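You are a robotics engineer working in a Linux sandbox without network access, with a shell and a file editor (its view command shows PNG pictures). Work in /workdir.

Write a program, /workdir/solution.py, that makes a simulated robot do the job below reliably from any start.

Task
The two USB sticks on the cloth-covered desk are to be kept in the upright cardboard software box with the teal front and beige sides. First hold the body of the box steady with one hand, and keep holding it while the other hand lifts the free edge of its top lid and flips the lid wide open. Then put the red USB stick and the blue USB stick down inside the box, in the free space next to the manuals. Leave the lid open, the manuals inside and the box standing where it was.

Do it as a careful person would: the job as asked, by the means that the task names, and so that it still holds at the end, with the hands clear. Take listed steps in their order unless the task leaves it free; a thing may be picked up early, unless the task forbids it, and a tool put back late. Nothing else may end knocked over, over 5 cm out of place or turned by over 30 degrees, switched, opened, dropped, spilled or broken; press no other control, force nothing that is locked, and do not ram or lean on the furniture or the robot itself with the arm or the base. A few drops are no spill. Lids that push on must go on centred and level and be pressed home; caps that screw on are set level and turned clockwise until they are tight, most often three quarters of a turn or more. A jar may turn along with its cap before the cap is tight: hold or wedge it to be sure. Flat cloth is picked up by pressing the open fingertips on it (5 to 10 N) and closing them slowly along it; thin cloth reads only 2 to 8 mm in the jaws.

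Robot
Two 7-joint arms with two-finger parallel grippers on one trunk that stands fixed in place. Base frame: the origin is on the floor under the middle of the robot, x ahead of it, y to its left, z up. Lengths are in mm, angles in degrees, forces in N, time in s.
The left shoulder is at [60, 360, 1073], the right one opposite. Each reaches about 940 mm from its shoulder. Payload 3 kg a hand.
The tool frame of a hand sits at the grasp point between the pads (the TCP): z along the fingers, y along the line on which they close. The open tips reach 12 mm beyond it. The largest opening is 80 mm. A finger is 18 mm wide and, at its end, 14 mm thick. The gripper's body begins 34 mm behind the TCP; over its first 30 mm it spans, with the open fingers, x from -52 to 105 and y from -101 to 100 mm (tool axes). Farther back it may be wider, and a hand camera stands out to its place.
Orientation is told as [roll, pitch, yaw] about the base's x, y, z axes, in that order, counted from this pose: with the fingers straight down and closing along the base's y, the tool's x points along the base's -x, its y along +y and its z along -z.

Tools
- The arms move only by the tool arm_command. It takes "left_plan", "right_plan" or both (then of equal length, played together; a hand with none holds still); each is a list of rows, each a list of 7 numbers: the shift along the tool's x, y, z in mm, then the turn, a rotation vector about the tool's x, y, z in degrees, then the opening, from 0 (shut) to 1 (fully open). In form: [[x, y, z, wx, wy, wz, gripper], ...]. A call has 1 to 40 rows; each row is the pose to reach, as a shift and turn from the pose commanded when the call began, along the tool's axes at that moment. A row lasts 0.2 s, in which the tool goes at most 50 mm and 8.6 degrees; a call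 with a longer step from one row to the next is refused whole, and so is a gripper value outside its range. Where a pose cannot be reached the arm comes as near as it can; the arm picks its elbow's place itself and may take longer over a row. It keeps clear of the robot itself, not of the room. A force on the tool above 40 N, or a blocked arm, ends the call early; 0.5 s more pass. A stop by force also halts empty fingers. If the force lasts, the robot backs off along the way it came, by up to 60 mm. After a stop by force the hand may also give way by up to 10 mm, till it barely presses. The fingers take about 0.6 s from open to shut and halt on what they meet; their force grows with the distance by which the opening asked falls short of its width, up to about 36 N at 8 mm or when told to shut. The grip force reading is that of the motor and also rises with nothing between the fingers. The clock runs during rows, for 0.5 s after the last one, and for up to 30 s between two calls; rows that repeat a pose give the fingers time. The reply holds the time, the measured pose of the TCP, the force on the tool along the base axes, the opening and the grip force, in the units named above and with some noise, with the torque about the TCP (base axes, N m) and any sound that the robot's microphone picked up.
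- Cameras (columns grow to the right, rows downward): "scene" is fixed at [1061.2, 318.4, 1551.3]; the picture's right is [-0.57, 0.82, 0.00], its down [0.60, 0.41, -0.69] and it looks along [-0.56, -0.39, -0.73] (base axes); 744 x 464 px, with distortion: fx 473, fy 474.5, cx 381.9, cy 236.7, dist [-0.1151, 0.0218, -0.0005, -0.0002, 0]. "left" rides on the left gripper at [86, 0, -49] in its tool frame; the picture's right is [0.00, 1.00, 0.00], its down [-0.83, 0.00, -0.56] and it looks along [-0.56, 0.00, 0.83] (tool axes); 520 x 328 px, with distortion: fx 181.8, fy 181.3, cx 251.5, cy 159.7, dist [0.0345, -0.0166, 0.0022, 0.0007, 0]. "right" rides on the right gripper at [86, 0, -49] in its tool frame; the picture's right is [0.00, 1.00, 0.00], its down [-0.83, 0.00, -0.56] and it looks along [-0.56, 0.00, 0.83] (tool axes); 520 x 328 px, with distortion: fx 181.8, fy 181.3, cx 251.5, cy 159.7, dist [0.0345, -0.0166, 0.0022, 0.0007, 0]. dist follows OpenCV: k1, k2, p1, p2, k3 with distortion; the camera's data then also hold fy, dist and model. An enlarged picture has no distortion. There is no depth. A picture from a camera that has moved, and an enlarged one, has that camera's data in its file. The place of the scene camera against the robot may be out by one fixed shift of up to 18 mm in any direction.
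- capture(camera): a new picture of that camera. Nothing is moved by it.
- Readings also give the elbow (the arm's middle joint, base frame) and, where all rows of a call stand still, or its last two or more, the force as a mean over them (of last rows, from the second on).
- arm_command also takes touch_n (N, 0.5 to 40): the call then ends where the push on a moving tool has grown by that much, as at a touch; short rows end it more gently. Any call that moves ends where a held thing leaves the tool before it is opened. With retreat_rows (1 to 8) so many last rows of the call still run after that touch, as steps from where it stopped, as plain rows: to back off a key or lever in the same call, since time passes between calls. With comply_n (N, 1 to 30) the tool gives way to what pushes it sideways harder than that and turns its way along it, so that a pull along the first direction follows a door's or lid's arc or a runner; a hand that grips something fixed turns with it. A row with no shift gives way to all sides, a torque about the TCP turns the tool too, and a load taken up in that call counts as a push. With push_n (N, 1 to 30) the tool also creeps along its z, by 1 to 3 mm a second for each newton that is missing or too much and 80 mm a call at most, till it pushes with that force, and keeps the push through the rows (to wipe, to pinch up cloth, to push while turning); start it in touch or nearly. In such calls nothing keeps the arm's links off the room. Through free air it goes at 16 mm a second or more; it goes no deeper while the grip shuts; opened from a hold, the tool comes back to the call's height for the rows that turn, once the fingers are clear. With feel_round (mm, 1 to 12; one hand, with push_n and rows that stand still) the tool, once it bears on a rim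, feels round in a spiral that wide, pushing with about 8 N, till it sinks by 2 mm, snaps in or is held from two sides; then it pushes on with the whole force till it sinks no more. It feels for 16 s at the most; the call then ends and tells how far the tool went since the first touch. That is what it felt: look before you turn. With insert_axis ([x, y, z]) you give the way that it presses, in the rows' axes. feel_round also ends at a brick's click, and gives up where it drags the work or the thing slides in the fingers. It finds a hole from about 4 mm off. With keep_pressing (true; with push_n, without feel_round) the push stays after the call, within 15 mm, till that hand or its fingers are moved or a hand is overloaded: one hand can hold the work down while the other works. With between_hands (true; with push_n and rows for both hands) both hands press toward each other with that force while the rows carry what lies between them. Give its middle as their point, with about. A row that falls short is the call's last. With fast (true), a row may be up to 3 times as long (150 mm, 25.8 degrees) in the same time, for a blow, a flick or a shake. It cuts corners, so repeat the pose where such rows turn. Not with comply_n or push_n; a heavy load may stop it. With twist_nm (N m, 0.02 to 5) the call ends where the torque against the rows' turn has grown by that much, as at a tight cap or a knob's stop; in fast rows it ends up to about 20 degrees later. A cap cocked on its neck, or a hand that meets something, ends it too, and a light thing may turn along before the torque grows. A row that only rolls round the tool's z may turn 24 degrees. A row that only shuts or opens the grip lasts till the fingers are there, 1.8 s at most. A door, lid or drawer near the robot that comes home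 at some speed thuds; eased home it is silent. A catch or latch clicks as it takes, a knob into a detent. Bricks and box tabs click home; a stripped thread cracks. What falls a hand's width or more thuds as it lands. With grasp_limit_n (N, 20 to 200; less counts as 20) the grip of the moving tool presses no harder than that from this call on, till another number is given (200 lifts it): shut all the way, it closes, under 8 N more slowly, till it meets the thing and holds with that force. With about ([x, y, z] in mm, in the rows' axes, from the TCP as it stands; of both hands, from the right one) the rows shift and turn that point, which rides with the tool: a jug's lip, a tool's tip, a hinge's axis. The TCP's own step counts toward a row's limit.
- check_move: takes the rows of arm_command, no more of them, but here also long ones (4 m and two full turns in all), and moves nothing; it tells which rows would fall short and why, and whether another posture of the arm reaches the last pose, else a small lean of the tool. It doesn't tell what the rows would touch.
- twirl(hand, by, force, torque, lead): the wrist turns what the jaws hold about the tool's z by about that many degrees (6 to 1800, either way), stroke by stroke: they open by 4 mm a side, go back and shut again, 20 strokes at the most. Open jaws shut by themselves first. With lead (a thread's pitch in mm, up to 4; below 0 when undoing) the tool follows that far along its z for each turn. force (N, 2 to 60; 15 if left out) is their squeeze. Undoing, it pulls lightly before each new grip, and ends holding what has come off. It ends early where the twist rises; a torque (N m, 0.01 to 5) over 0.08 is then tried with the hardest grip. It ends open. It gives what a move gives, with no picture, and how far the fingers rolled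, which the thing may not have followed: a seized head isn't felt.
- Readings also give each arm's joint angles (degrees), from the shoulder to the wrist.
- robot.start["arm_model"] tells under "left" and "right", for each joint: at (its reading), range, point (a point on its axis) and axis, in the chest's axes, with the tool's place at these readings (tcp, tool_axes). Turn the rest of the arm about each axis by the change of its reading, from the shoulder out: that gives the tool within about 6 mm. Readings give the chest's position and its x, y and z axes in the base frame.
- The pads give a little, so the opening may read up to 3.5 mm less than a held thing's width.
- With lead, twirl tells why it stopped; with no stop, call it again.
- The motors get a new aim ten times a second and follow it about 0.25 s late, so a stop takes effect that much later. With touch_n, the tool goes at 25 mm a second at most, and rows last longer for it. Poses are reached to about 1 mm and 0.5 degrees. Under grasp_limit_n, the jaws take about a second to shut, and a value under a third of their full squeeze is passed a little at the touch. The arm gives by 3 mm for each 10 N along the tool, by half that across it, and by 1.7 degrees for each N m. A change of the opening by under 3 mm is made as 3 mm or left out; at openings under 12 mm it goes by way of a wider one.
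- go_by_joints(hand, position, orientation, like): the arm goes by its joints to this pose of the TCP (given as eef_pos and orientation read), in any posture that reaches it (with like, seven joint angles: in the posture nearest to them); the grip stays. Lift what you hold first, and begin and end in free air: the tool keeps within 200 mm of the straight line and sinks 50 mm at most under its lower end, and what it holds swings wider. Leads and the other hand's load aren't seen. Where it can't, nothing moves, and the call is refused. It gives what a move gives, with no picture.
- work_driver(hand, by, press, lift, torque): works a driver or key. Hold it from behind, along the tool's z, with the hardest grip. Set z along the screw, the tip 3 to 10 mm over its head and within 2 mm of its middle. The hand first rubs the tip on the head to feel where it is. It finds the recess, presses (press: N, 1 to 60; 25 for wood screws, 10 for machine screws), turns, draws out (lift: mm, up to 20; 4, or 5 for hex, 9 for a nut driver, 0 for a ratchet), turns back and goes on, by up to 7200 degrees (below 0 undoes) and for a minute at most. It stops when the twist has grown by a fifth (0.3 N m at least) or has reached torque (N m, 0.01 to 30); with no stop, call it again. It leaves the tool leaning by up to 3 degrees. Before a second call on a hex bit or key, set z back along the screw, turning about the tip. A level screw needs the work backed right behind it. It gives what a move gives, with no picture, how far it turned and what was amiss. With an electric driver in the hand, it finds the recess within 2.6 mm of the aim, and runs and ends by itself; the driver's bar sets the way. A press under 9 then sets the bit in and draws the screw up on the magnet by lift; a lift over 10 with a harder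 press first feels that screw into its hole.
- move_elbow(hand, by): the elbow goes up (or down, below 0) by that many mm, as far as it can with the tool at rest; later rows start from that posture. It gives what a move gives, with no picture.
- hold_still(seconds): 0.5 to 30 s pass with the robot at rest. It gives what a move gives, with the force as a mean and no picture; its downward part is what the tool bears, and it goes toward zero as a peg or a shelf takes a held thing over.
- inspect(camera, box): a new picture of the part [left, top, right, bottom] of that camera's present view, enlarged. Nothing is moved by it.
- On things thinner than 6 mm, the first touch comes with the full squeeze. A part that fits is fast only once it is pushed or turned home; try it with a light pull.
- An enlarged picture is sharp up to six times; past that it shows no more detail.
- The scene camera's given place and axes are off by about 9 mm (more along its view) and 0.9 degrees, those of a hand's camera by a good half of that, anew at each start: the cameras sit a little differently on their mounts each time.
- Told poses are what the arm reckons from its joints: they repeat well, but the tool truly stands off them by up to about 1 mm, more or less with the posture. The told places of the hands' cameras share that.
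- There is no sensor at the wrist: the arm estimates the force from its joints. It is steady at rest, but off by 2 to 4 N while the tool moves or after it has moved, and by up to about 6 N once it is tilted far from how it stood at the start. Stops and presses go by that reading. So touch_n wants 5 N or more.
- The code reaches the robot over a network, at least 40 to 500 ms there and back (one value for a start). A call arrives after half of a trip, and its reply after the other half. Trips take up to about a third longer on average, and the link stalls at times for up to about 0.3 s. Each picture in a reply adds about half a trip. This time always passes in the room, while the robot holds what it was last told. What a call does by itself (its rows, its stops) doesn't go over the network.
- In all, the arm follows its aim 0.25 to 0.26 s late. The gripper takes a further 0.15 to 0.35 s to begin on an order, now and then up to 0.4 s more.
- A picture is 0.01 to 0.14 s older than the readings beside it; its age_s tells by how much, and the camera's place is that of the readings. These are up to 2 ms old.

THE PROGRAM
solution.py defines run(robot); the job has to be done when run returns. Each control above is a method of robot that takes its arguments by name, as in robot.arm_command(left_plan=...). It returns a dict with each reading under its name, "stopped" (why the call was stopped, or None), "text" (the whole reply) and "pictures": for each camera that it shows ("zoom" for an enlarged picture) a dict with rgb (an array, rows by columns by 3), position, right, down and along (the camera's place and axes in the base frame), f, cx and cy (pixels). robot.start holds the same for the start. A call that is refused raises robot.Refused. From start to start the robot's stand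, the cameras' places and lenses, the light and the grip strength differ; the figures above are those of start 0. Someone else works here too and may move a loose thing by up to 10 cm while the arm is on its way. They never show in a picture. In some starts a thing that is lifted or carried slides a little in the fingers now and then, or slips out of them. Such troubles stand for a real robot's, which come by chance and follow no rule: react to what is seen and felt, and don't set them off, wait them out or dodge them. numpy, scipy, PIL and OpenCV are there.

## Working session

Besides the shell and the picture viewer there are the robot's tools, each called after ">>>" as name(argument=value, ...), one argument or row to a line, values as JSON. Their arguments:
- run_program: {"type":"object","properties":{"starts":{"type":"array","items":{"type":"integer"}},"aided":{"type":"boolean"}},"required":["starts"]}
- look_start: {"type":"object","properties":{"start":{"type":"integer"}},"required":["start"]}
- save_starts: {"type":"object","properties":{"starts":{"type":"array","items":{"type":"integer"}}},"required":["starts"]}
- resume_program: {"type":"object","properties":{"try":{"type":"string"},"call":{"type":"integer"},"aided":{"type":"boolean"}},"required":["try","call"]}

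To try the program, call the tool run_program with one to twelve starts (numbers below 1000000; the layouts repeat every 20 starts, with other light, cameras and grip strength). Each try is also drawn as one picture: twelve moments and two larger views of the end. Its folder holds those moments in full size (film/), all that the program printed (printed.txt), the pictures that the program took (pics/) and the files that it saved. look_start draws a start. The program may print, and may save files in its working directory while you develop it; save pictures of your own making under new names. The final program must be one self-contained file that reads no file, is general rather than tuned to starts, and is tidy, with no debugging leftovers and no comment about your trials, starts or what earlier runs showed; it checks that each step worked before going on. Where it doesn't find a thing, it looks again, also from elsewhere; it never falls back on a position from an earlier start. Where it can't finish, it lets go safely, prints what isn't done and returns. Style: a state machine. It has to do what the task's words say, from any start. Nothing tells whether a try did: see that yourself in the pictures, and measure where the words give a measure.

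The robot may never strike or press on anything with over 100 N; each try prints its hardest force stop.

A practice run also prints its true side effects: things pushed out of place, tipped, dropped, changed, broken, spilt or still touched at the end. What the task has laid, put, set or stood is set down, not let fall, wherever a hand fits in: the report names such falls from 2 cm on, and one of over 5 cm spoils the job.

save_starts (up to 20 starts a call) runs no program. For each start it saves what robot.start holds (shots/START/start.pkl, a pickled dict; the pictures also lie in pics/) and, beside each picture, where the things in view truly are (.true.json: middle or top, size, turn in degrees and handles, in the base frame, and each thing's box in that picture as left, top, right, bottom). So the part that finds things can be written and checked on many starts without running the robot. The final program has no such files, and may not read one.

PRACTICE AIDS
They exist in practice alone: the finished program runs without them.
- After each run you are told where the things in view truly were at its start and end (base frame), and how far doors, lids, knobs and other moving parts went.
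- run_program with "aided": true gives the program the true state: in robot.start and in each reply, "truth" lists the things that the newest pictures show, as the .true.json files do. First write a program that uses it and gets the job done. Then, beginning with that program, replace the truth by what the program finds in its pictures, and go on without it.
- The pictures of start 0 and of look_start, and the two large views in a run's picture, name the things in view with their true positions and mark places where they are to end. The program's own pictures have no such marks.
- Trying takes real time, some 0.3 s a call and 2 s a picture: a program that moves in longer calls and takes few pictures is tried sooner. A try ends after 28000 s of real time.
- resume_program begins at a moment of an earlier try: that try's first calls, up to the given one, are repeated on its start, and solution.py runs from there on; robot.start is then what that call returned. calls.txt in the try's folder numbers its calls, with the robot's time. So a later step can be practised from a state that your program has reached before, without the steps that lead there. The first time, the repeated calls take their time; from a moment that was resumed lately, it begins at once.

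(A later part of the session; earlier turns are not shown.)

```bash
cd /workdir; ls; ls dev; wc -l dev/p?.py; cat dev/mk.sh; cat dev/lg.sh; cat dev/wrap.py; cat dev/x6.py
```

```text
dev
pics
runs
shots
solution.py
start0
a1.py
a2.py
a3.py
d.py
dm.py
e1.py
e2.py
e3.py
e4.py
e5.py
e6.py
final.py
final_021.py
final_022.py
fits.pkl
k1.py
k2.py
k3.py
k4.py
lg.sh
lib.py
m.png
m0.png
m1.png
m2.png
m3.png
mk.sh
mont.py
ob.py
old4
old6
p0.py
p1.py
p2.py
p3.py
p4.py
p5.py
p6.py
p7.py
pr.sh
scans.pkl
sub.py
t1.py
t10.py
t11.py
t12.py
t13.py
t14.py
t15.py
t16.py
t17.py
t18.py
t19.py
t2.py
t20.py
t21.py
t22.py
t23.py
t24.py
t25.py
t26.py
t27.py
t28.py
t29.py
t3.py
t30.py
t31.py
t32.py
t33.py
t34.py
t35.py
t36.py
t37.py
t38.py
t39.py
t4.py
t40.py
t41.py
t42.py
t43.py
t44.py
t45.py
t46.py
t47.py
t5.py
t6.py
t7.py
t8.py
t9.py
wrap.py
x1.py
x2.py
x3.py
x4.py
x5.py
x6.py
   80 dev/p0.py
  180 dev/p1.py
  172 dev/p2.py
  130 dev/p3.py
   83 dev/p4.py
  189 dev/p5.py
  118 dev/p6.py
  518 dev/p7.py
 1470 total
#!/bin/bash
cd /workdir/dev; cat p0.py p1.py p2.py p3.py p4.py p5.py p6.py p7.py > final.py; cat final.py "$@" > ../solution.py; python -m pyflakes final.py 2>/dev/null; python -c "import ast;ast.parse(open('../solution.py').read())"; wc -l final.py
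#!/bin/bash
grep -v "^  \[" /workdir/runs/$1/log.txt | sed -E 's/\.(go|move|send|grip|look|confirm)//g; s/ +/ /g' | cut -c1-${2:-175}


# ---- development wrapper
import pickle, time as _t, sys as _s
np.set_printoptions(precision=1, suppress=True, linewidth=250)
_LOG = open('log.txt', 'w'); _DATA = []; _p = print; _JOB = [None]; _KNOWN = {}
def log(*a): _p(*a, file=_LOG, flush=True)
def print(*a): log('>>>', *a); _p(*[str(x)[:110] for x in a])
def _state():
    f = _s._getframe(); names = []
    while f:
        if isinstance(f.f_locals.get('self'), Job): names.append(f.f_code.co_name)
        f = f.f_back
    return '.'.join(names[-2::-1])
_call = Link.call
def _logged(self, name, **a):
    j = _JOB[0]; st = _state()
    rep = _call(self, name, **a); r = self.readings
    if name in ('capture', 'inspect'):
        pic = list(rep['pictures'].values())[0]
        _DATA.append(dict(tag=st, colour=j.colour, side=a['camera'], cam=pic, truth=rep.get('truth'), box=j.box, stick=None if j.stick is None else j.stick.pose, read={k: v for k, v in r.items() if k not in ('pictures', 'truth', 'arm_model', 'text')}))
        log(f'  [{len(_DATA) - 1}] {st} {name} {a["camera"]}')
        for t in rep.get('truth') or []:
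            if t['name'] in ('usb stick', 'software box'):
                key = (t['name'], *[round(v / 4) for v in t['centre']])
                if not any(k[0] == t['name'] and np.abs(np.subtract(v, t['centre'])).max() < 3 for k, v in _KNOWN.items()):
                    _KNOWN[key] = t['centre']; log('        TRUE', t['name'], t['centre'], t['yaw'], t['tilt'])
    elif name == 'check_move':
        log('       CHECK_MOVE', rep['text'][:200])
    else:
        s = a.get('hand') or ('left' if 'left_plan' in a else 'right')
        log(f't={r["time_s"]:.1f} {st} {name[:2]} {s[0]}', np.array(r[s + '_eef_pos']), np.round(r[s + '_orientation']).astype(int), 'F', np.round(r[s + '_contact_force']).astype(int), 'o', r[s + '_opening'], 'e', np.round(r[s + '_elbow']).astype(int), 'STOP ' + rep['stopped'][:90] if rep['stopped'] else '', rep.get('heard', ''))
    return rep
Link.call = _logged
def _spy(name, show):
    f = globals()[name]
    def g(*a, **k):
        t = _t.process_time(); out = f(*a, **k); log('      ', name, show(out), '%.1fs' % (_t.process_time() - t)); return out
    globals()[name] = g
for _n in ('search_box', 'measure_box', 'lid_angle', 'find_gap', 'measure_stick', 'floor_change'): _spy(_n, lambda o: str(o).replace('array', '').replace('np.float', 'f'))
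_spy('search_stick', lambda o: [(round(float(s), 2), p.pose.round().astype(int).tolist(), p.attitude) for s, p in o[:6:2]])
_spy('measure_held', lambda o: o and (o[0], np.degrees(np.arctan2(o[1][2, 0], o[1][0, 0])).round(1)))
_spy('raised_points', len)
_pg = Job.choose
def choose(self):
    _DATA.append(dict(tag='obstacles', points=self.obstacles, stick=self.stick.pose, attitude=self.stick.attitude, box=self.box))
    t = _t.process_time(); out = _pg(self); p = self.plan
    if p is None: return out
    log('       PLAN', self.stick, p.grasp, p.route[1], p.shift and p.shift.pose, '%.1fs' % (_t.process_time() - t))
    _p('plan', self.stick.pose.round(), self.stick.attitude, *vars(p.grasp).values(), p.shift.pose.round() if p.shift else ''); return out
Job.choose = choose
def run(robot):
    _JOB[0] = j = Job(robot)
    try: j.run()
    finally:
        pickle.dump(dict(start=robot.start, data=_DATA, mount={h.side: h.camera.eye for h in (j.left, j.right)}), open('data.pkl', 'wb'))
        _p('t', j.link.readings['time_s'])

import os as _os
_rng = np.random.default_rng(int.from_bytes(_os.urandom(4), 'little')); _done = Counter()
_send = Hand.send
def send(self, path, command='arm_command', **options):
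    j = _JOB[0]; st = _state()
    p = {'carry.travel': 0.6, 'insert': 0.55, 'carry': 0.05}.get(st, 0)
    if command == 'arm_command' and self is j.carrier and j.carrying and len(path) >= 3 and not options and _done[j.colour] < 3 and _rng.random() < p:
        _done[j.colour] += 1
        k = int(_rng.integers(0, len(path) - 1)); point, axes = self.pose
        rows = [[*(q - point) @ axes, *Rotation.from_matrix(axes.T @ a).as_rotvec(degrees=True), 0 if i < k else min(self.opening + 8, 80) / 80] for i, (q, a) in enumerate(path[:k + 3])]
        self.link.call(command, **{f"{self.side}_plan": np.array(rows).tolist()})
        self.grip(0)
        _p('DROP', st, (self.point - j.box[:3]).round())
        return {'stopped': 'dropped'}
    return _send(self, path, command, **options)
Hand.send = send
```

```bash
cd /workdir/dev; cat p0.py p1.py p2.py p3.py
```

```text
"""Hold the software box, flip its lid open and put the two USB sticks into the gap beside the manuals.

Lengths are in mm and angles in degrees. A pose is a point and a matrix whose columns are the axes.
"""
from collections import Counter
from contextlib import suppress
from copy import copy
from dataclasses import dataclass, replace
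from itertools import product

import cv2
import numpy as np
from scipy import ndimage
from scipy.optimize import least_squares
from scipy.spatial import KDTree
from scipy.spatial.transform import Rotation

X, Y, Z = np.eye(3)
DOWN = np.diag([-1.0, 1.0, -1.0])        # fingers down, camera on the robot's side
FLIPPED = np.diag([1.0, -1.0, -1.0])     # fingers down, camera on the far side


# ---------------------------------------------------------------- geometry

def turn(axis, degrees):
    return Rotation.from_rotvec(np.multiply(axis, degrees), degrees=True).as_matrix()


def unit(v):
    return v / np.maximum(np.linalg.norm(v, axis=-1, keepdims=True), 1e-9)


def bearing(v):
    return np.degrees(np.arctan2(v[1], v[0]))


def grid(*values):
    """Every combination of the given values, one to a row."""
    return np.stack(np.meshgrid(*values, indexing="ij"), -1).reshape(-1, len(values)).astype(float)


def matrix_of(orientation):
    return Rotation.from_euler("xyz", orientation, degrees=True).as_matrix() @ DOWN


def orientation_of(axes):
    m = axes @ DOWN.T
    yaw = bearing(m[:, 0])
    m = turn(Z, -yaw) @ m
    return np.array([np.degrees(np.arctan2(-m[1, 2], m[1, 1])), np.degrees(np.arctan2(-m[2, 0], m[0, 0])), yaw])


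def angle_between(axes, other):
    return np.degrees(Rotation.from_matrix(axes.T @ other).magnitude())


def between(poses, step, swivel):
    """Poses on the straight way through the given ones, no farther apart than a step and a swivel."""
    way = [poses[0]]
    for point, axes in poses[1:]:
        start, start_axes = way[-1]
        spin = Rotation.from_matrix(start_axes.T @ axes).as_rotvec(degrees=True)
        count = int(max(np.linalg.norm(point - start) / step, np.linalg.norm(spin) / swivel)) + 1
        way += [(start + (point - start) * k, start_axes @ turn(spin, k)) for k in np.arange(1, count + 1) / count]
    return way


def placed(poses, points):
    """Points of a thing that stands at the poses (x, y, z, yaw): an array of poses by points by 3."""
    poses = np.atleast_2d(poses)
    c, s = np.cos(np.radians(poses[:, 3:4])), np.sin(np.radians(poses[:, 3:4]))
    x, y, z = np.reshape(points, (-1, 3)).T
    return np.stack([c * x - s * y, s * x + c * y, z + 0 * c], -1) + poses[:, None, :3]


def outline(*corners):
    """The segments that join the corners one after the other."""
    return np.array(list(zip(corners, corners[1:])), float)


# ---------------------------------------------------------------- pictures

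class View:
    """A picture together with the camera that took it; eye replaces the camera's told place."""

    def __init__(self, picture, eye=None):
        self.rgb = np.asarray(picture["rgb"], np.float32)
        self.soft = cv2.GaussianBlur(self.rgb, (0, 0), 0.7)
        self.log = np.log(self.soft + 10)
        self.size = np.array(self.rgb.shape[1::-1])
        self.eye = np.array(picture["position"] if eye is None else eye, float)
        self.axes = np.column_stack([picture["right"], picture["down"], picture["along"]]).astype(float)
        self.focal = np.array([picture["f"], picture.get("fy", picture["f"])], float)
        self.centre = np.array([picture["cx"], picture["cy"]], float)
        self.dist = np.array(picture.get("dist", np.zeros(5)), float)

    def project(self, points):
        """Pixels of the points; those far out of the field of view land outside the picture."""
        local = (np.asarray(points) - self.eye) @ self.axes
        flat = local[..., :2] / np.maximum(local[..., 2:], 1e-3)
        x, y = flat[..., 0], flat[..., 1]
        k1, k2, p1, p2, k3 = self.dist
        r2 = np.minimum(x * x + y * y, np.sum((0.6 * self.size / self.focal) ** 2))
        gain = 1 + r2 * (k1 + r2 * (k2 + r2 * k3))
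        x, y = np.clip(x, -3, 3), np.clip(y, -3, 3)
        bent = np.stack([x * gain + 2 * p1 * x * y + p2 * (r2 + 2 * x * x),
                         y * gain + 2 * p2 * x * y + p1 * (r2 + 2 * y * y)], -1)
        return np.where(local[..., 2:] > 1, bent * self.focal + self.centre, -1e4)

    def ray(self, pixels):
        pixels = np.asarray(pixels, float)
        bent = (pixels.reshape(-1, 1, 2) - self.centre) / self.focal
        flat = cv2.undistortPoints(bent, np.eye(3), self.dist).reshape(pixels.shape)
        return unit(flat @ self.axes[:, :2].T + self.axes[:, 2])

    def at_height(self, pixels, height):
        rays = self.ray(pixels)
        return self.eye + rays * (height - self.eye[2]) / np.minimum(rays[..., 2:], -1e-3)

    def scale_at(self, point):
        """Pixels to a millimetre."""
        return self.focal[0] / np.linalg.norm(point - self.eye)

    def shows(self, pixels, border=1):
        return np.all((pixels >= border) & (pixels <= self.size - 1 - border), -1)

    def whitened(self):
        """This view without its colour cast, taking its lighter part for the white cloth."""
        brightness = self.log.mean(-1, keepdims=True)
        view = copy(self)
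        view.log = self.log - np.median((self.log - brightness)[brightness[..., 0] >= np.percentile(brightness, 60)], 0)
        return view

    def match(self, colour):
        """How well each pixel has the named colour, from 0 to 1."""
        return COLOURS[colour](self.log[..., 0] - self.log[..., 1], self.log[..., 1] - self.log[..., 2])


def ramp(value, low, high):
    return np.clip((value - low) / (high - low), 0, 1)


# Colours by the logarithms of red over green and of green over blue, which shade leaves alone.
COLOURS = {
    "teal": lambda rg, gb: ramp(rg, -0.12, -0.3) * ramp(abs(gb + 0.03), 0.33, 0.2),
    "beige": lambda rg, gb: ramp(gb, 0.12, 0.22) * ramp(abs(rg - 0.15), 0.3, 0.2),
    "red": lambda rg, gb: ramp(rg - np.maximum(gb, 0), 0.3, 0.7),
    "blue": lambda rg, gb: ramp(gb, -0.1, -0.35) * ramp(rg, 0.0, -0.2),
}


def sample(image, pixels):
    """The image at the pixels, zero outside it."""
    flat = np.asarray(pixels, np.float32).reshape(-1, 2)
    padded = np.resize(flat, (-(-len(flat) // 1024), 1024, 2))
    values = cv2.remap(np.asarray(image, np.float32), padded, None, cv2.INTER_LINEAR)
    return values.reshape(-1, *image.shape[2:])[:len(flat)].reshape(pixels.shape[:-1] + image.shape[2:])


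def blobs(mask, least):
    """Pixels of the connected patches of a mask, the largest first."""
    count, labels, stats, _ = cv2.connectedComponentsWithStats(mask.astype(np.uint8))
    order = sorted(range(1, count), key=lambda i: -stats[i, cv2.CC_STAT_AREA])
    return [np.argwhere(labels == i)[:, ::-1].astype(float) for i in order[:20] if stats[i, cv2.CC_STAT_AREA] >= least]


def climb(score, start, spread, rounds=10, count=300):
    """Searches round start for the best score, which takes one guess to a row."""
    random = np.random.default_rng(0)
    best, mean, shape = np.array(start, float), np.array(start, float), np.diag(np.square(spread, dtype=float))
    for _ in range(rounds):
        guesses = np.vstack([best, random.multivariate_normal(mean, shape, count)])
        scores = score(guesses)
        elite = guesses[np.argsort(-scores)[:count // 10]]
        best, mean, shape = elite[0], elite.mean(0), 0.3 * shape + np.cov(elite.T)
    return best, scores.max()


def find_edges(view, segments, reach):
    """Cuts the segments into pieces and seeks the strongest edge beside each.

    Gives for each piece its segment, its place on that, the pixel of the edge, its normal and its strength.
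    """
    lengths = np.linalg.norm(np.diff(view.project(segments), axis=1)[:, 0], axis=1)
    counts = np.clip(np.round(lengths / 16), 1, 8).astype(int)
    index = np.repeat(np.arange(len(segments)), counts)
    part = np.concatenate([(np.arange(n) + 0.5) / n for n in counts])
    along = part[:, None] + np.linspace(-0.35, 0.35, 7) / counts[index, None]
    pixels = view.project(segments[index, :1] + along[..., None] * np.diff(segments, axis=1)[index])
    normal = unit(pixels[:, -1] - pixels[:, 0])[:, ::-1] * [1, -1]
    offsets = np.arange(-reach - 1.5, reach + 1.6, 0.5)
    across = pixels[:, None] + offsets[:, None, None] * normal[:, None, None]
    profile = sample(view.soft, across).mean(2)
    profile = profile / (profile.mean((1, 2), keepdims=True) + 10)
    slope = np.linalg.norm(profile[:, 4:] - profile[:, :-4], axis=-1)
    offsets = offsets[2:-2]
    peaks = (slope[:, 1:-1] >= slope[:, :-2]) & (slope[:, 1:-1] > slope[:, 2:])
    merit = peaks * np.minimum(slope[:, 1:-1], 0.5) * np.exp(-(offsets[1:-1] / reach) ** 2)
    rows, peak = np.arange(len(index)), merit.argmax(1) + 1
    before, top, after = (slope[rows, peak + step] for step in (-1, 0, 1))
    offset = offsets[peak] + 0.25 * np.clip((after - before) / np.maximum(2 * top - before - after, 1e-6), -1, 1)
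    strength = ramp(top, 0.03, 0.15) * (merit.max(1) > 0)
    keep = view.shows(across).all((1, 2)) & (lengths[index] > 3)
    return [v[keep] for v in (index, part, pixels[:, 3] + offset[:, None] * normal, normal, strength)]


def fit_edges(views, model, start, spread, reaches):
    """Fits the segments model(values, view) to the edges in the views.

    spread tells how far the values may lie from start. Gives the values and the share of the edges that fits.
    """
    values = start = np.array(start, float)

    def gaps(guess):
        out = []
        for view, (index, part, pixel, normal, _) in zip(views, found):
            a, b = model(guess, view, values)[index].swapaxes(0, 1)
            out.append(np.sum((view.project(a + part[:, None] * (b - a)) - pixel) * normal, 1))
        return np.concatenate(out)

    for reach in reaches:
        found = [find_edges(view, model(values, view, values), reach) for view in views]
        weight = np.concatenate([f[-1] for f in found])
        if len(weight) < 4:
            return values, 0.0
        fit = least_squares(lambda v: np.r_[gaps(v) * weight, (v - start) / spread * 0.3], values,
                            loss="cauchy", f_scale=reach / 4, x_scale=spread, max_nfev=20).x
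        share = np.mean((np.abs(gaps(fit)) < 0.6 * reach) * weight)
        values = fit
    return values, share


# The border between a finger's dark pad and its light body, in tool axes from the pad's face.
PAD_BORDER = outline((7.9, 9.6, 10.9), (8.3, 9.4, -4.9), (8.7, 8.1, -5.2), (-8.9, 8.2, -5.0))


def camera_place(view, tcp, axes, opening):
    """Where a hand's camera truly sits, in tool axes, by where it sees its own fingers; and how well they fit."""
    brightness = view.log.mean(-1)
    along = np.linspace(0.1, 0.9, 6)[:, None]
    border = PAD_BORDER + Y * opening / 2
    top, back = (a + along * (b - a) for a, b in border[[0, 2]])
    points = np.array([top + 1.2 * Y, top + 3 * Y, top - 1.2 * Y, top - 5 * Y, back + 1.2 * Y, back - 1.2 * Y])

    def contrast(shifts):
        total = 0
        for side in (1, -1):
            seen = sample(brightness, view.project(tcp + (points * [1, side, 1] - shifts[:, None, None]) @ axes.T))
            light, dark = seen[:, :2].reshape(len(seen), -1), seen[:, 2:4].reshape(len(seen), -1)
            total += np.minimum(light.min(1) - dark.max(1), 0.7) - light.std(1) - dark.std(1)
            total += np.minimum(seen[:, 4] - seen[:, 5], 0.4).mean(1)
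        return total

    shifts = grid(*[np.arange(-18, 18.1, 1.5)] * 3)
    rough, _ = climb(contrast, shifts[contrast(shifts).argmax()], [1.5] * 3, rounds=5)
    both = np.concatenate([border, border * [1, -1, 1]])
    shift, share = fit_edges([view], lambda v, *_: tcp + (both - v) @ axes.T, rough, np.full(3, 3.0), (3, 2, 2))
    return (view.eye - tcp) @ axes + shift, share


# ---------------------------------------------------------------- the box
# Its own axes: the origin in the middle of its top, x along it toward the lid's teal stripe, y out of the teal front.

HALF_LENGTH, HALF_WIDTH, BOX_HEIGHT = 69.5, 29.0, 137.0
STRIPE = 47.5                            # where the lid's teal stripe begins


def cuboid_edges(low, high, eye):
    """The edges of a cuboid that an eye, given in the cuboid's axes, can see."""
    bounds = np.array([low, high], float)
    facing = np.array([eye < bounds[0], eye > bounds[1]])
    edges = []
    for (a, b, c), i, j in product(((0, 1, 2), (1, 2, 0), (2, 0, 1)), (0, 1), (0, 1)):
        if facing[i, b] or facing[j, c]:
            edge = bounds.copy()
            edge[:, b], edge[:, c] = bounds[i, b], bounds[j, c]
            edges.append(edge)
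    return np.array(edges)


def local(pose, points):
    return (np.asarray(points) - pose[:3]) @ turn(Z, pose[3])


def box_patches():
    """Patches of the shut box and just beside it: points, outward normal, colour and weight."""
    length, width, upper = np.linspace(-62, 62, 7), np.linspace(-23, 23, 3), np.linspace(-80, -8, 4)
    beside = np.r_[grid([-79, 79], [HALF_WIDTH], upper), grid(length, [19], [0]), grid(length, [HALF_WIDTH], [-147])]
    round_stripe = np.r_[grid([60], [-37], [0]), grid([78], width, [0])]
    return [(grid(length, [HALF_WIDTH], upper), Y, "teal", 2.0), (beside, Y, "teal", -1.0),
            (grid([55, 64], width, [0]), Z, "teal", 1.0), (round_stripe, Z, "teal", -0.5),
            (grid(np.linspace(-62, 42, 6), width, [0]), Z, "beige", 1.0),
            (grid(length, [HALF_WIDTH + 8], [0]), Z, "beige", -0.3),
            (grid([-HALF_LENGTH], width, np.linspace(-125, -10, 5)), -X, "beige", 0.7)]


def box_likeness(views):
    """A score of how much the views look like the shut box at given poses."""
    maps = [{c: cv2.GaussianBlur(v.match(c), (0, 0), 1.2) for c in ("teal", "beige")} for v in views]
    patches = box_patches()

    def score(poses):
        total = np.zeros(len(poses))
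        for points, normal, colour, weight in patches:
            world = placed(poses, points)
            outward = placed(poses, normal)[:, 0] - poses[:, :3]
            for view, colours in zip(views, maps):
                facing = ramp(np.sum(unit(view.eye - world.mean(1)) * outward, 1), 0.05, 0.35)
                pixels = view.project(world)
                seen = sample(colours[colour], pixels) - (0.3 * view.shows(pixels) if weight > 0 else 0)
                total += weight * facing * seen.mean(1)
        return total

    return score


def search_box(views):
    """The likeliest pose of the shut box, sought along the rays through teal patches; and its score."""
    score = box_likeness(views)
    guesses = []
    for view in views:
        for blob in blobs(cv2.blur(view.match("teal"), (3, 3)) > 0.5, 25)[:8]:
            centres = view.eye + np.arange(120, 1300, 20)[:, None] * view.ray(blob.mean(0))
            for yaw, patch in product(range(-45, 46, 15), ([0, HALF_WIDTH, -45], [60, 0, 0])):
                tops = centres - turn(Z, yaw) @ patch
                guesses += [[*top, yaw] for top in tops if 350 < top[0] < 950 and 750 < top[2] < 1100]
    if not guesses:
        return None, 0.0
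    guesses = np.array(guesses)
    starts = guesses[np.argsort(-score(guesses))[:4]]
    return max((climb(score, start, [15, 15, 15, 8], count=200) for start in starts), key=lambda found: found[1])


def shut_box_edges(pose, view, about):
    edges = cuboid_edges([-HALF_LENGTH, -HALF_WIDTH, -BOX_HEIGHT], [HALF_LENGTH, HALF_WIDTH, 0], local(about, view.eye))
    stripe = outline((STRIPE, -HALF_WIDTH, 0), (STRIPE, HALF_WIDTH, 0))
    return placed(pose, np.r_[edges, stripe]).reshape(-1, 2, 3)


def open_box_edges(pose, *_):
    """The inner side of the rim, which stands out most from above."""
    corners = np.array([(-1, -1, 0), (1, -1, 0), (1, 1, 0), (-1, 1, 0), (-1, -1, 0)]) * [HALF_LENGTH - 1.2, HALF_WIDTH - 1.2, 0]
    return placed(pose, outline(*corners)).reshape(-1, 2, 3)


def top_pattern(view, poses):
    """Light and dark over the top and the lid of the open box at each pose, as a unit vector."""
    points = grid(np.linspace(-76, 76, 20), np.linspace(-60, 32, 24), [0])
    seen = sample(cv2.GaussianBlur(view.log.mean(-1), (0, 0), 2), view.project(placed(poses, points)))
    return unit(seen - seen.mean(1, keepdims=True))


def measure_box(view, last, pattern=None, height_known=True):
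    """The pose of the box in one close view, near its last pose or wherever it has been moved; or None.

    The box is taken to be shut unless the pattern of its open top is given.
    """
    edges = shut_box_edges if pattern is None else open_box_edges
    score = box_likeness([view]) if pattern is None else lambda poses: top_pattern(view, poses) @ pattern

    def fit(guess):
        pose, share = fit_edges([view], edges, guess, np.array([5, 5, 1 if height_known else 8, 3]), (9, 6, 4, 2.5, 2))
        if pattern is not None:
            share *= ramp(score(pose)[0], 0.5, 0.85)
        return pose, share * (not height_known or abs(pose[2] - last[2]) < 6)

    best = fit(last)
    if best[1] < 0.75:
        guesses = last + grid(*[np.arange(-120, 121, 10)] * 2, [0], [-20, -10, 0, 10, 20])
        rough, _ = climb(score, guesses[score(guesses).argmax()], [8, 8, 1 if height_known else 10, 4])
        farther = (1, 0.98, 1.02) if height_known else np.arange(0.85, 1.16, 0.05)
        fits = [fit(np.r_[view.eye + (rough[:3] - view.eye) * far, rough[3]]) for far in farther]
        best = max([best] + fits, key=lambda found: found[1])
    return best[0] if best[1] >= 0.6 else None


def lid_corners(angle):
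    edge = 2 * HALF_WIDTH * np.array([np.cos(np.radians(angle)), np.sin(np.radians(angle))]) - [HALF_WIDTH, 0]
    return np.array([(-HALF_LENGTH, -HALF_WIDTH, 0), (-HALF_LENGTH, *edge), (HALF_LENGTH, *edge), (HALF_LENGTH, -HALF_WIDTH, 0)])


def lid_angle(view, pose):
    """How far the lid stands open, seen from above; None if its outline is not found."""
    def model(values, *_):
        return placed(pose + [values[1], values[2], 0, 0], outline(*lid_corners(values[0]))).reshape(-1, 2, 3)

    def covered(angle):
        """How much the lid's place at that angle looks like plain card."""
        a, b, c, d = placed(pose, lid_corners(angle))[0]
        across = grid(np.linspace(0.1, 0.8, 8), np.linspace(0.1, 0.9, 9))
        pixels = view.project(a + across[:, :1] * (d - a) + across[:, 1:] * (b - a))
        dark, usual = np.percentile(sample(brightness, pixels), [15, 60])
        return sample(beige, pixels).mean() * ramp(dark / (usual + 1), 0.2, 0.75)

    beige, brightness = view.match("beige"), cv2.GaussianBlur(view.rgb.mean(-1), (0, 0), 2)
    fits = [fit_edges([view], model, [angle, 0, 0], np.array([10, 0.5, 0.5]), (8, 4, 2)) for angle in range(0, 171, 10)]
    values, share = max(fits, key=lambda found: found[1] * covered(found[0][0]))
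    return values[0] if share > 0.5 else None


def find_gap(view, pose):
    """The middle of the dark gap beside the manuals, across the box; None if there is none to take a stick."""
    across, along = np.arange(-HALF_WIDTH + 1, HALF_WIDTH - 0.9, 0.5), np.linspace(-50, 50, 21)
    pixels = view.project(placed(pose, grid(along, across, [-4]))[0])
    profile = np.median(sample(view.soft.mean(-1), pixels).reshape(len(along), -1), 0)
    runs, count = ndimage.label(profile < 0.55 * np.percentile(profile, 80))
    widest = max((across[runs == i + 1] for i in range(count)), key=len, default=across[:1])
    return widest.mean() if 15 < np.ptp(widest) < 40 else None


def gap_floor(view, pose, gap):
    """The floor of the gap as a picture, one pixel to the millimetre."""
    along, across = np.arange(-58, 59), gap + np.arange(-6, 7)
    pixels = view.project(placed(pose, grid(along, across, [20 - BOX_HEIGHT]))[0])
    return sample(cv2.GaussianBlur(view.rgb, (0, 0), 1.5), pixels).reshape(len(along), len(across), 3)


def floor_change(before, after):
    """How much lighter, in any colour, some stick-sized part of the gap's floor has become."""
    light = np.median(after + 2) / np.median(before + 2)
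    return ndimage.uniform_filter(after - light * ndimage.maximum_filter(before, (7, 7, 1)), (8, 5, 1)).max()


def box_points(pose, angle, gap):
    """Points all over the rim of the open box, the manuals and the lid."""
    length = np.linspace(-HALF_LENGTH, HALF_LENGTH, 29)
    rim = np.r_[grid(length, [-HALF_WIDTH, HALF_WIDTH], [0]), grid(length[[0, -1]], np.linspace(-HALF_WIDTH, HALF_WIDTH, 13), [0])]
    manuals = grid(length, np.linspace(2 * gap + HALF_WIDTH, HALF_WIDTH, 8), [-6])
    lid = np.concatenate([np.linspace(*lid_corners(angle)[:2] * [0, 1, 1], 13) + x * X for x in length])
    return placed(pose, np.r_[rim, manuals, lid])[0]


# ---------------------------------------------------------------- the sticks
# Only the coloured body is sought: the origin in its middle, x along it, y across its broad face.

STICK = np.array([20.7, 9.2, 5.0])       # half sizes of the body
PLUG = 12.0                              # the metal plug stands out this far at one end
ROUNDING = 2.0
PINCH = np.array([0.0, 0.0, 7.0])        # where the pads press on it, in tool axes
HUES = {"red": (1, -1, 0), "blue": (-1, 0, 1)}
ATTITUDES = {"flat": np.eye(3), "on edge": turn(X, 90), "upright": turn(Z, 90) @ turn(Y, 90)}


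@dataclass(frozen=True)
class Stick:
    """A stick at rest; the yaw of its pose is that of its longer side as seen from above."""
    pose: np.ndarray
    attitude: str

    centre = property(lambda self: self.pose[:3])
    upright = property(lambda self: self.attitude == "upright")
    half_sizes = property(lambda self: np.abs(ATTITUDES[self.attitude]) @ STICK)
    extent = property(lambda self: np.abs(ATTITUDES[self.attitude]) @ (STICK + PLUG * X))
    ground = property(lambda self: self.pose[2] - self.half_sizes[2])
    top = property(lambda self: self.pose[2] + self.half_sizes[2])

    def frame(self, slope=0.0):
        return self.centre, turn(Z, self.pose[3]) @ turn(Y, slope) @ ATTITUDES[self.attitude]

    def covers(self, points):
        return np.all(np.abs(local(self.pose, points)) < self.extent + [6, 6, 12], 1)

    def top_points(self):
        return placed(self.pose, grid(np.linspace(-1, 1, 15), [-1, 0, 1], [1]) * self.extent)[0]


def stick_outline(centre, axes, view, about_centre, about_axes, grazing=0.27):
    """The outline of the rounded body; which edges form it is settled at the pose "about".

    A face that is seen at a slope under grazing mirrors its surroundings and shows no colour.
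    """
    core = STICK - ROUNDING
    eye = (view.eye - about_centre) @ about_axes
    facing = unit(eye)
    edges = []
    for (a, b, c), i, j in product(((0, 1, 2), (1, 2, 0), (2, 0, 1)), (-1, 1), (-1, 1)):
        if (i * facing[b] > grazing) != (j * facing[c] > grazing):
            edge = np.array([-core, core])
            edge[:, b], edge[:, c] = i * core[b], j * core[c]
            if a == 1 and grazing < j * facing[c] < 0.8:
                edge[:, b] = 0           # the plug may hide the far half of this end
            outward = unit(np.cross(edge[1] - edge[0], eye - edge[0]))
            edges.append(edge + ROUNDING * outward * np.sign(outward @ edge[0]))
    return centre + np.array(edges) @ axes.T


def silhouette(view, colour, point):
    """The view reduced to the stick's hue, without the print that a stick at that point would show."""
    brush = np.ones((2 * int(1.6 * view.scale_at(point)) + 1,) * 2)
    pure, bright = (cv2.morphologyEx(image @ np.float32(HUES[colour]), cv2.MORPH_CLOSE, brush) for image in (view.log, view.soft))
    plain = copy(view)
    plain.soft = 100 + np.dstack([60 * np.clip(pure, -0.2, 0.8), 1.5 * bright])
    return plain


def stick_likeness(views, colour, attitude):
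    """A score, up to 1 for each view, of how much the views look like the stick resting at given poses."""
    length, width, height = np.abs(ATTITUDES[attitude]) @ STICK
    inside = grid(np.linspace(3 - length, length - 3, 7), [2.5 - width, 0, width - 2.5], [height - 1.5])
    beside = grid(np.linspace(-length, length, 5), [-width - 5.5, width + 5.5], [max(height - 9, 0)])
    beyond = grid([-length - 5.5, length + 5.5], [-4, 4], [max(height - 9, 0)])
    maps = [view.match(colour) for view in views]

    def score(poses):
        total = np.zeros(len(poses))
        for view, seen in zip(views, maps):
            on, side, end = (sample(seen, view.project(placed(poses, p))) for p in (inside, beside, beyond))
            ends = np.minimum(on[:, :6].mean(1), on[:, -6:].mean(1))
            shown = view.shows(view.project(poses[:, :3]))
            total += np.maximum((on.mean(1) + ends) / 2 - side.mean(1) - end.mean(1), -0.1) - 0.1 * shown
        return total

    return score


def search_stick(views, colour, grounds):
    """Where the stick may rest on a ground at one of those heights, as (score, stick), the likeliest first."""
    scores = {attitude: stick_likeness(views, colour, attitude) for attitude in ATTITUDES}
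    found = []
    for view in views:
        mask = cv2.morphologyEx((view.match(colour) > 0.4).astype(np.uint8), cv2.MORPH_CLOSE, np.ones((3, 3)))
        for blob, (attitude, score) in product(blobs(mask, 12), scores.items()):
            flat = view.at_height(blob, grounds.mean())[:, :2]
            long = np.linalg.eigh(np.cov(flat.T))[1][:, 1]
            half_height = np.abs(ATTITUDES[attitude][2]) @ STICK
            tops = np.array([view.at_height(blob.mean(0), ground + 2 * half_height - 5) for ground in grounds])
            guesses = np.c_[tops[:, :2], grounds + half_height, np.full(len(grounds), bearing(long))]
            values = score(guesses)
            if values.max() > 0.1:
                pose, value = climb(score, guesses[values.argmax()], [2, 2, 3, 12], rounds=4, count=100)
                found.append((value, Stick(pose, attitude)))
    return sorted(found, key=lambda f: -f[0])


def measure_stick(views, colour, guess):
    """The stick by its outline near the guess, and the share of the outline that fits.

    It is taken to rest level, unless it fits much better propped up at one end.
    """
    def frame(values):
        return Stick(values[:4], guess.attitude).frame(values[4])

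    def fit(slope, **options):
        values, share = fit_edges(plain, lambda values, view, about: stick_outline(*frame(values), view, *frame(about), **options),
                                  [*guess.pose, slope], np.array([5, 5, 8, 10, 5 if slope else 0.1]), reaches)
        return Stick(values[:4], guess.attitude), (share - 0.1 * bool(slope)) * (np.linalg.norm(values[:3] - guess.centre) < 35)

    plain = [silhouette(view, colour, guess.centre) for view in views]
    reaches = np.maximum(np.array([7, 4, 2, 1.3]) * views[0].scale_at(guess.centre), 2)
    usual = fit(0)
    if usual[1] > 0.85:
        return usual
    return max(usual, fit(0, grazing=0.1), fit(0, grazing=0.5), fit(-15), fit(15), key=lambda found: found[1])


def fit_stick(views, colour, guess):
    """The stick near the guess, flat or on edge as its outline tells, unless it is upright; None if it is not there."""
    guesses = [guess] if guess.upright else [Stick(guess.pose, "flat"), Stick(guess.pose, "on edge")]
    stick, share = max((measure_stick(views, colour, one) for one in guesses), key=lambda found: found[1])
    return replace(stick, pose=np.r_[stick.centre, (stick.pose[3] + 90) % 180 - 90]) if share > 0.7 else None
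```

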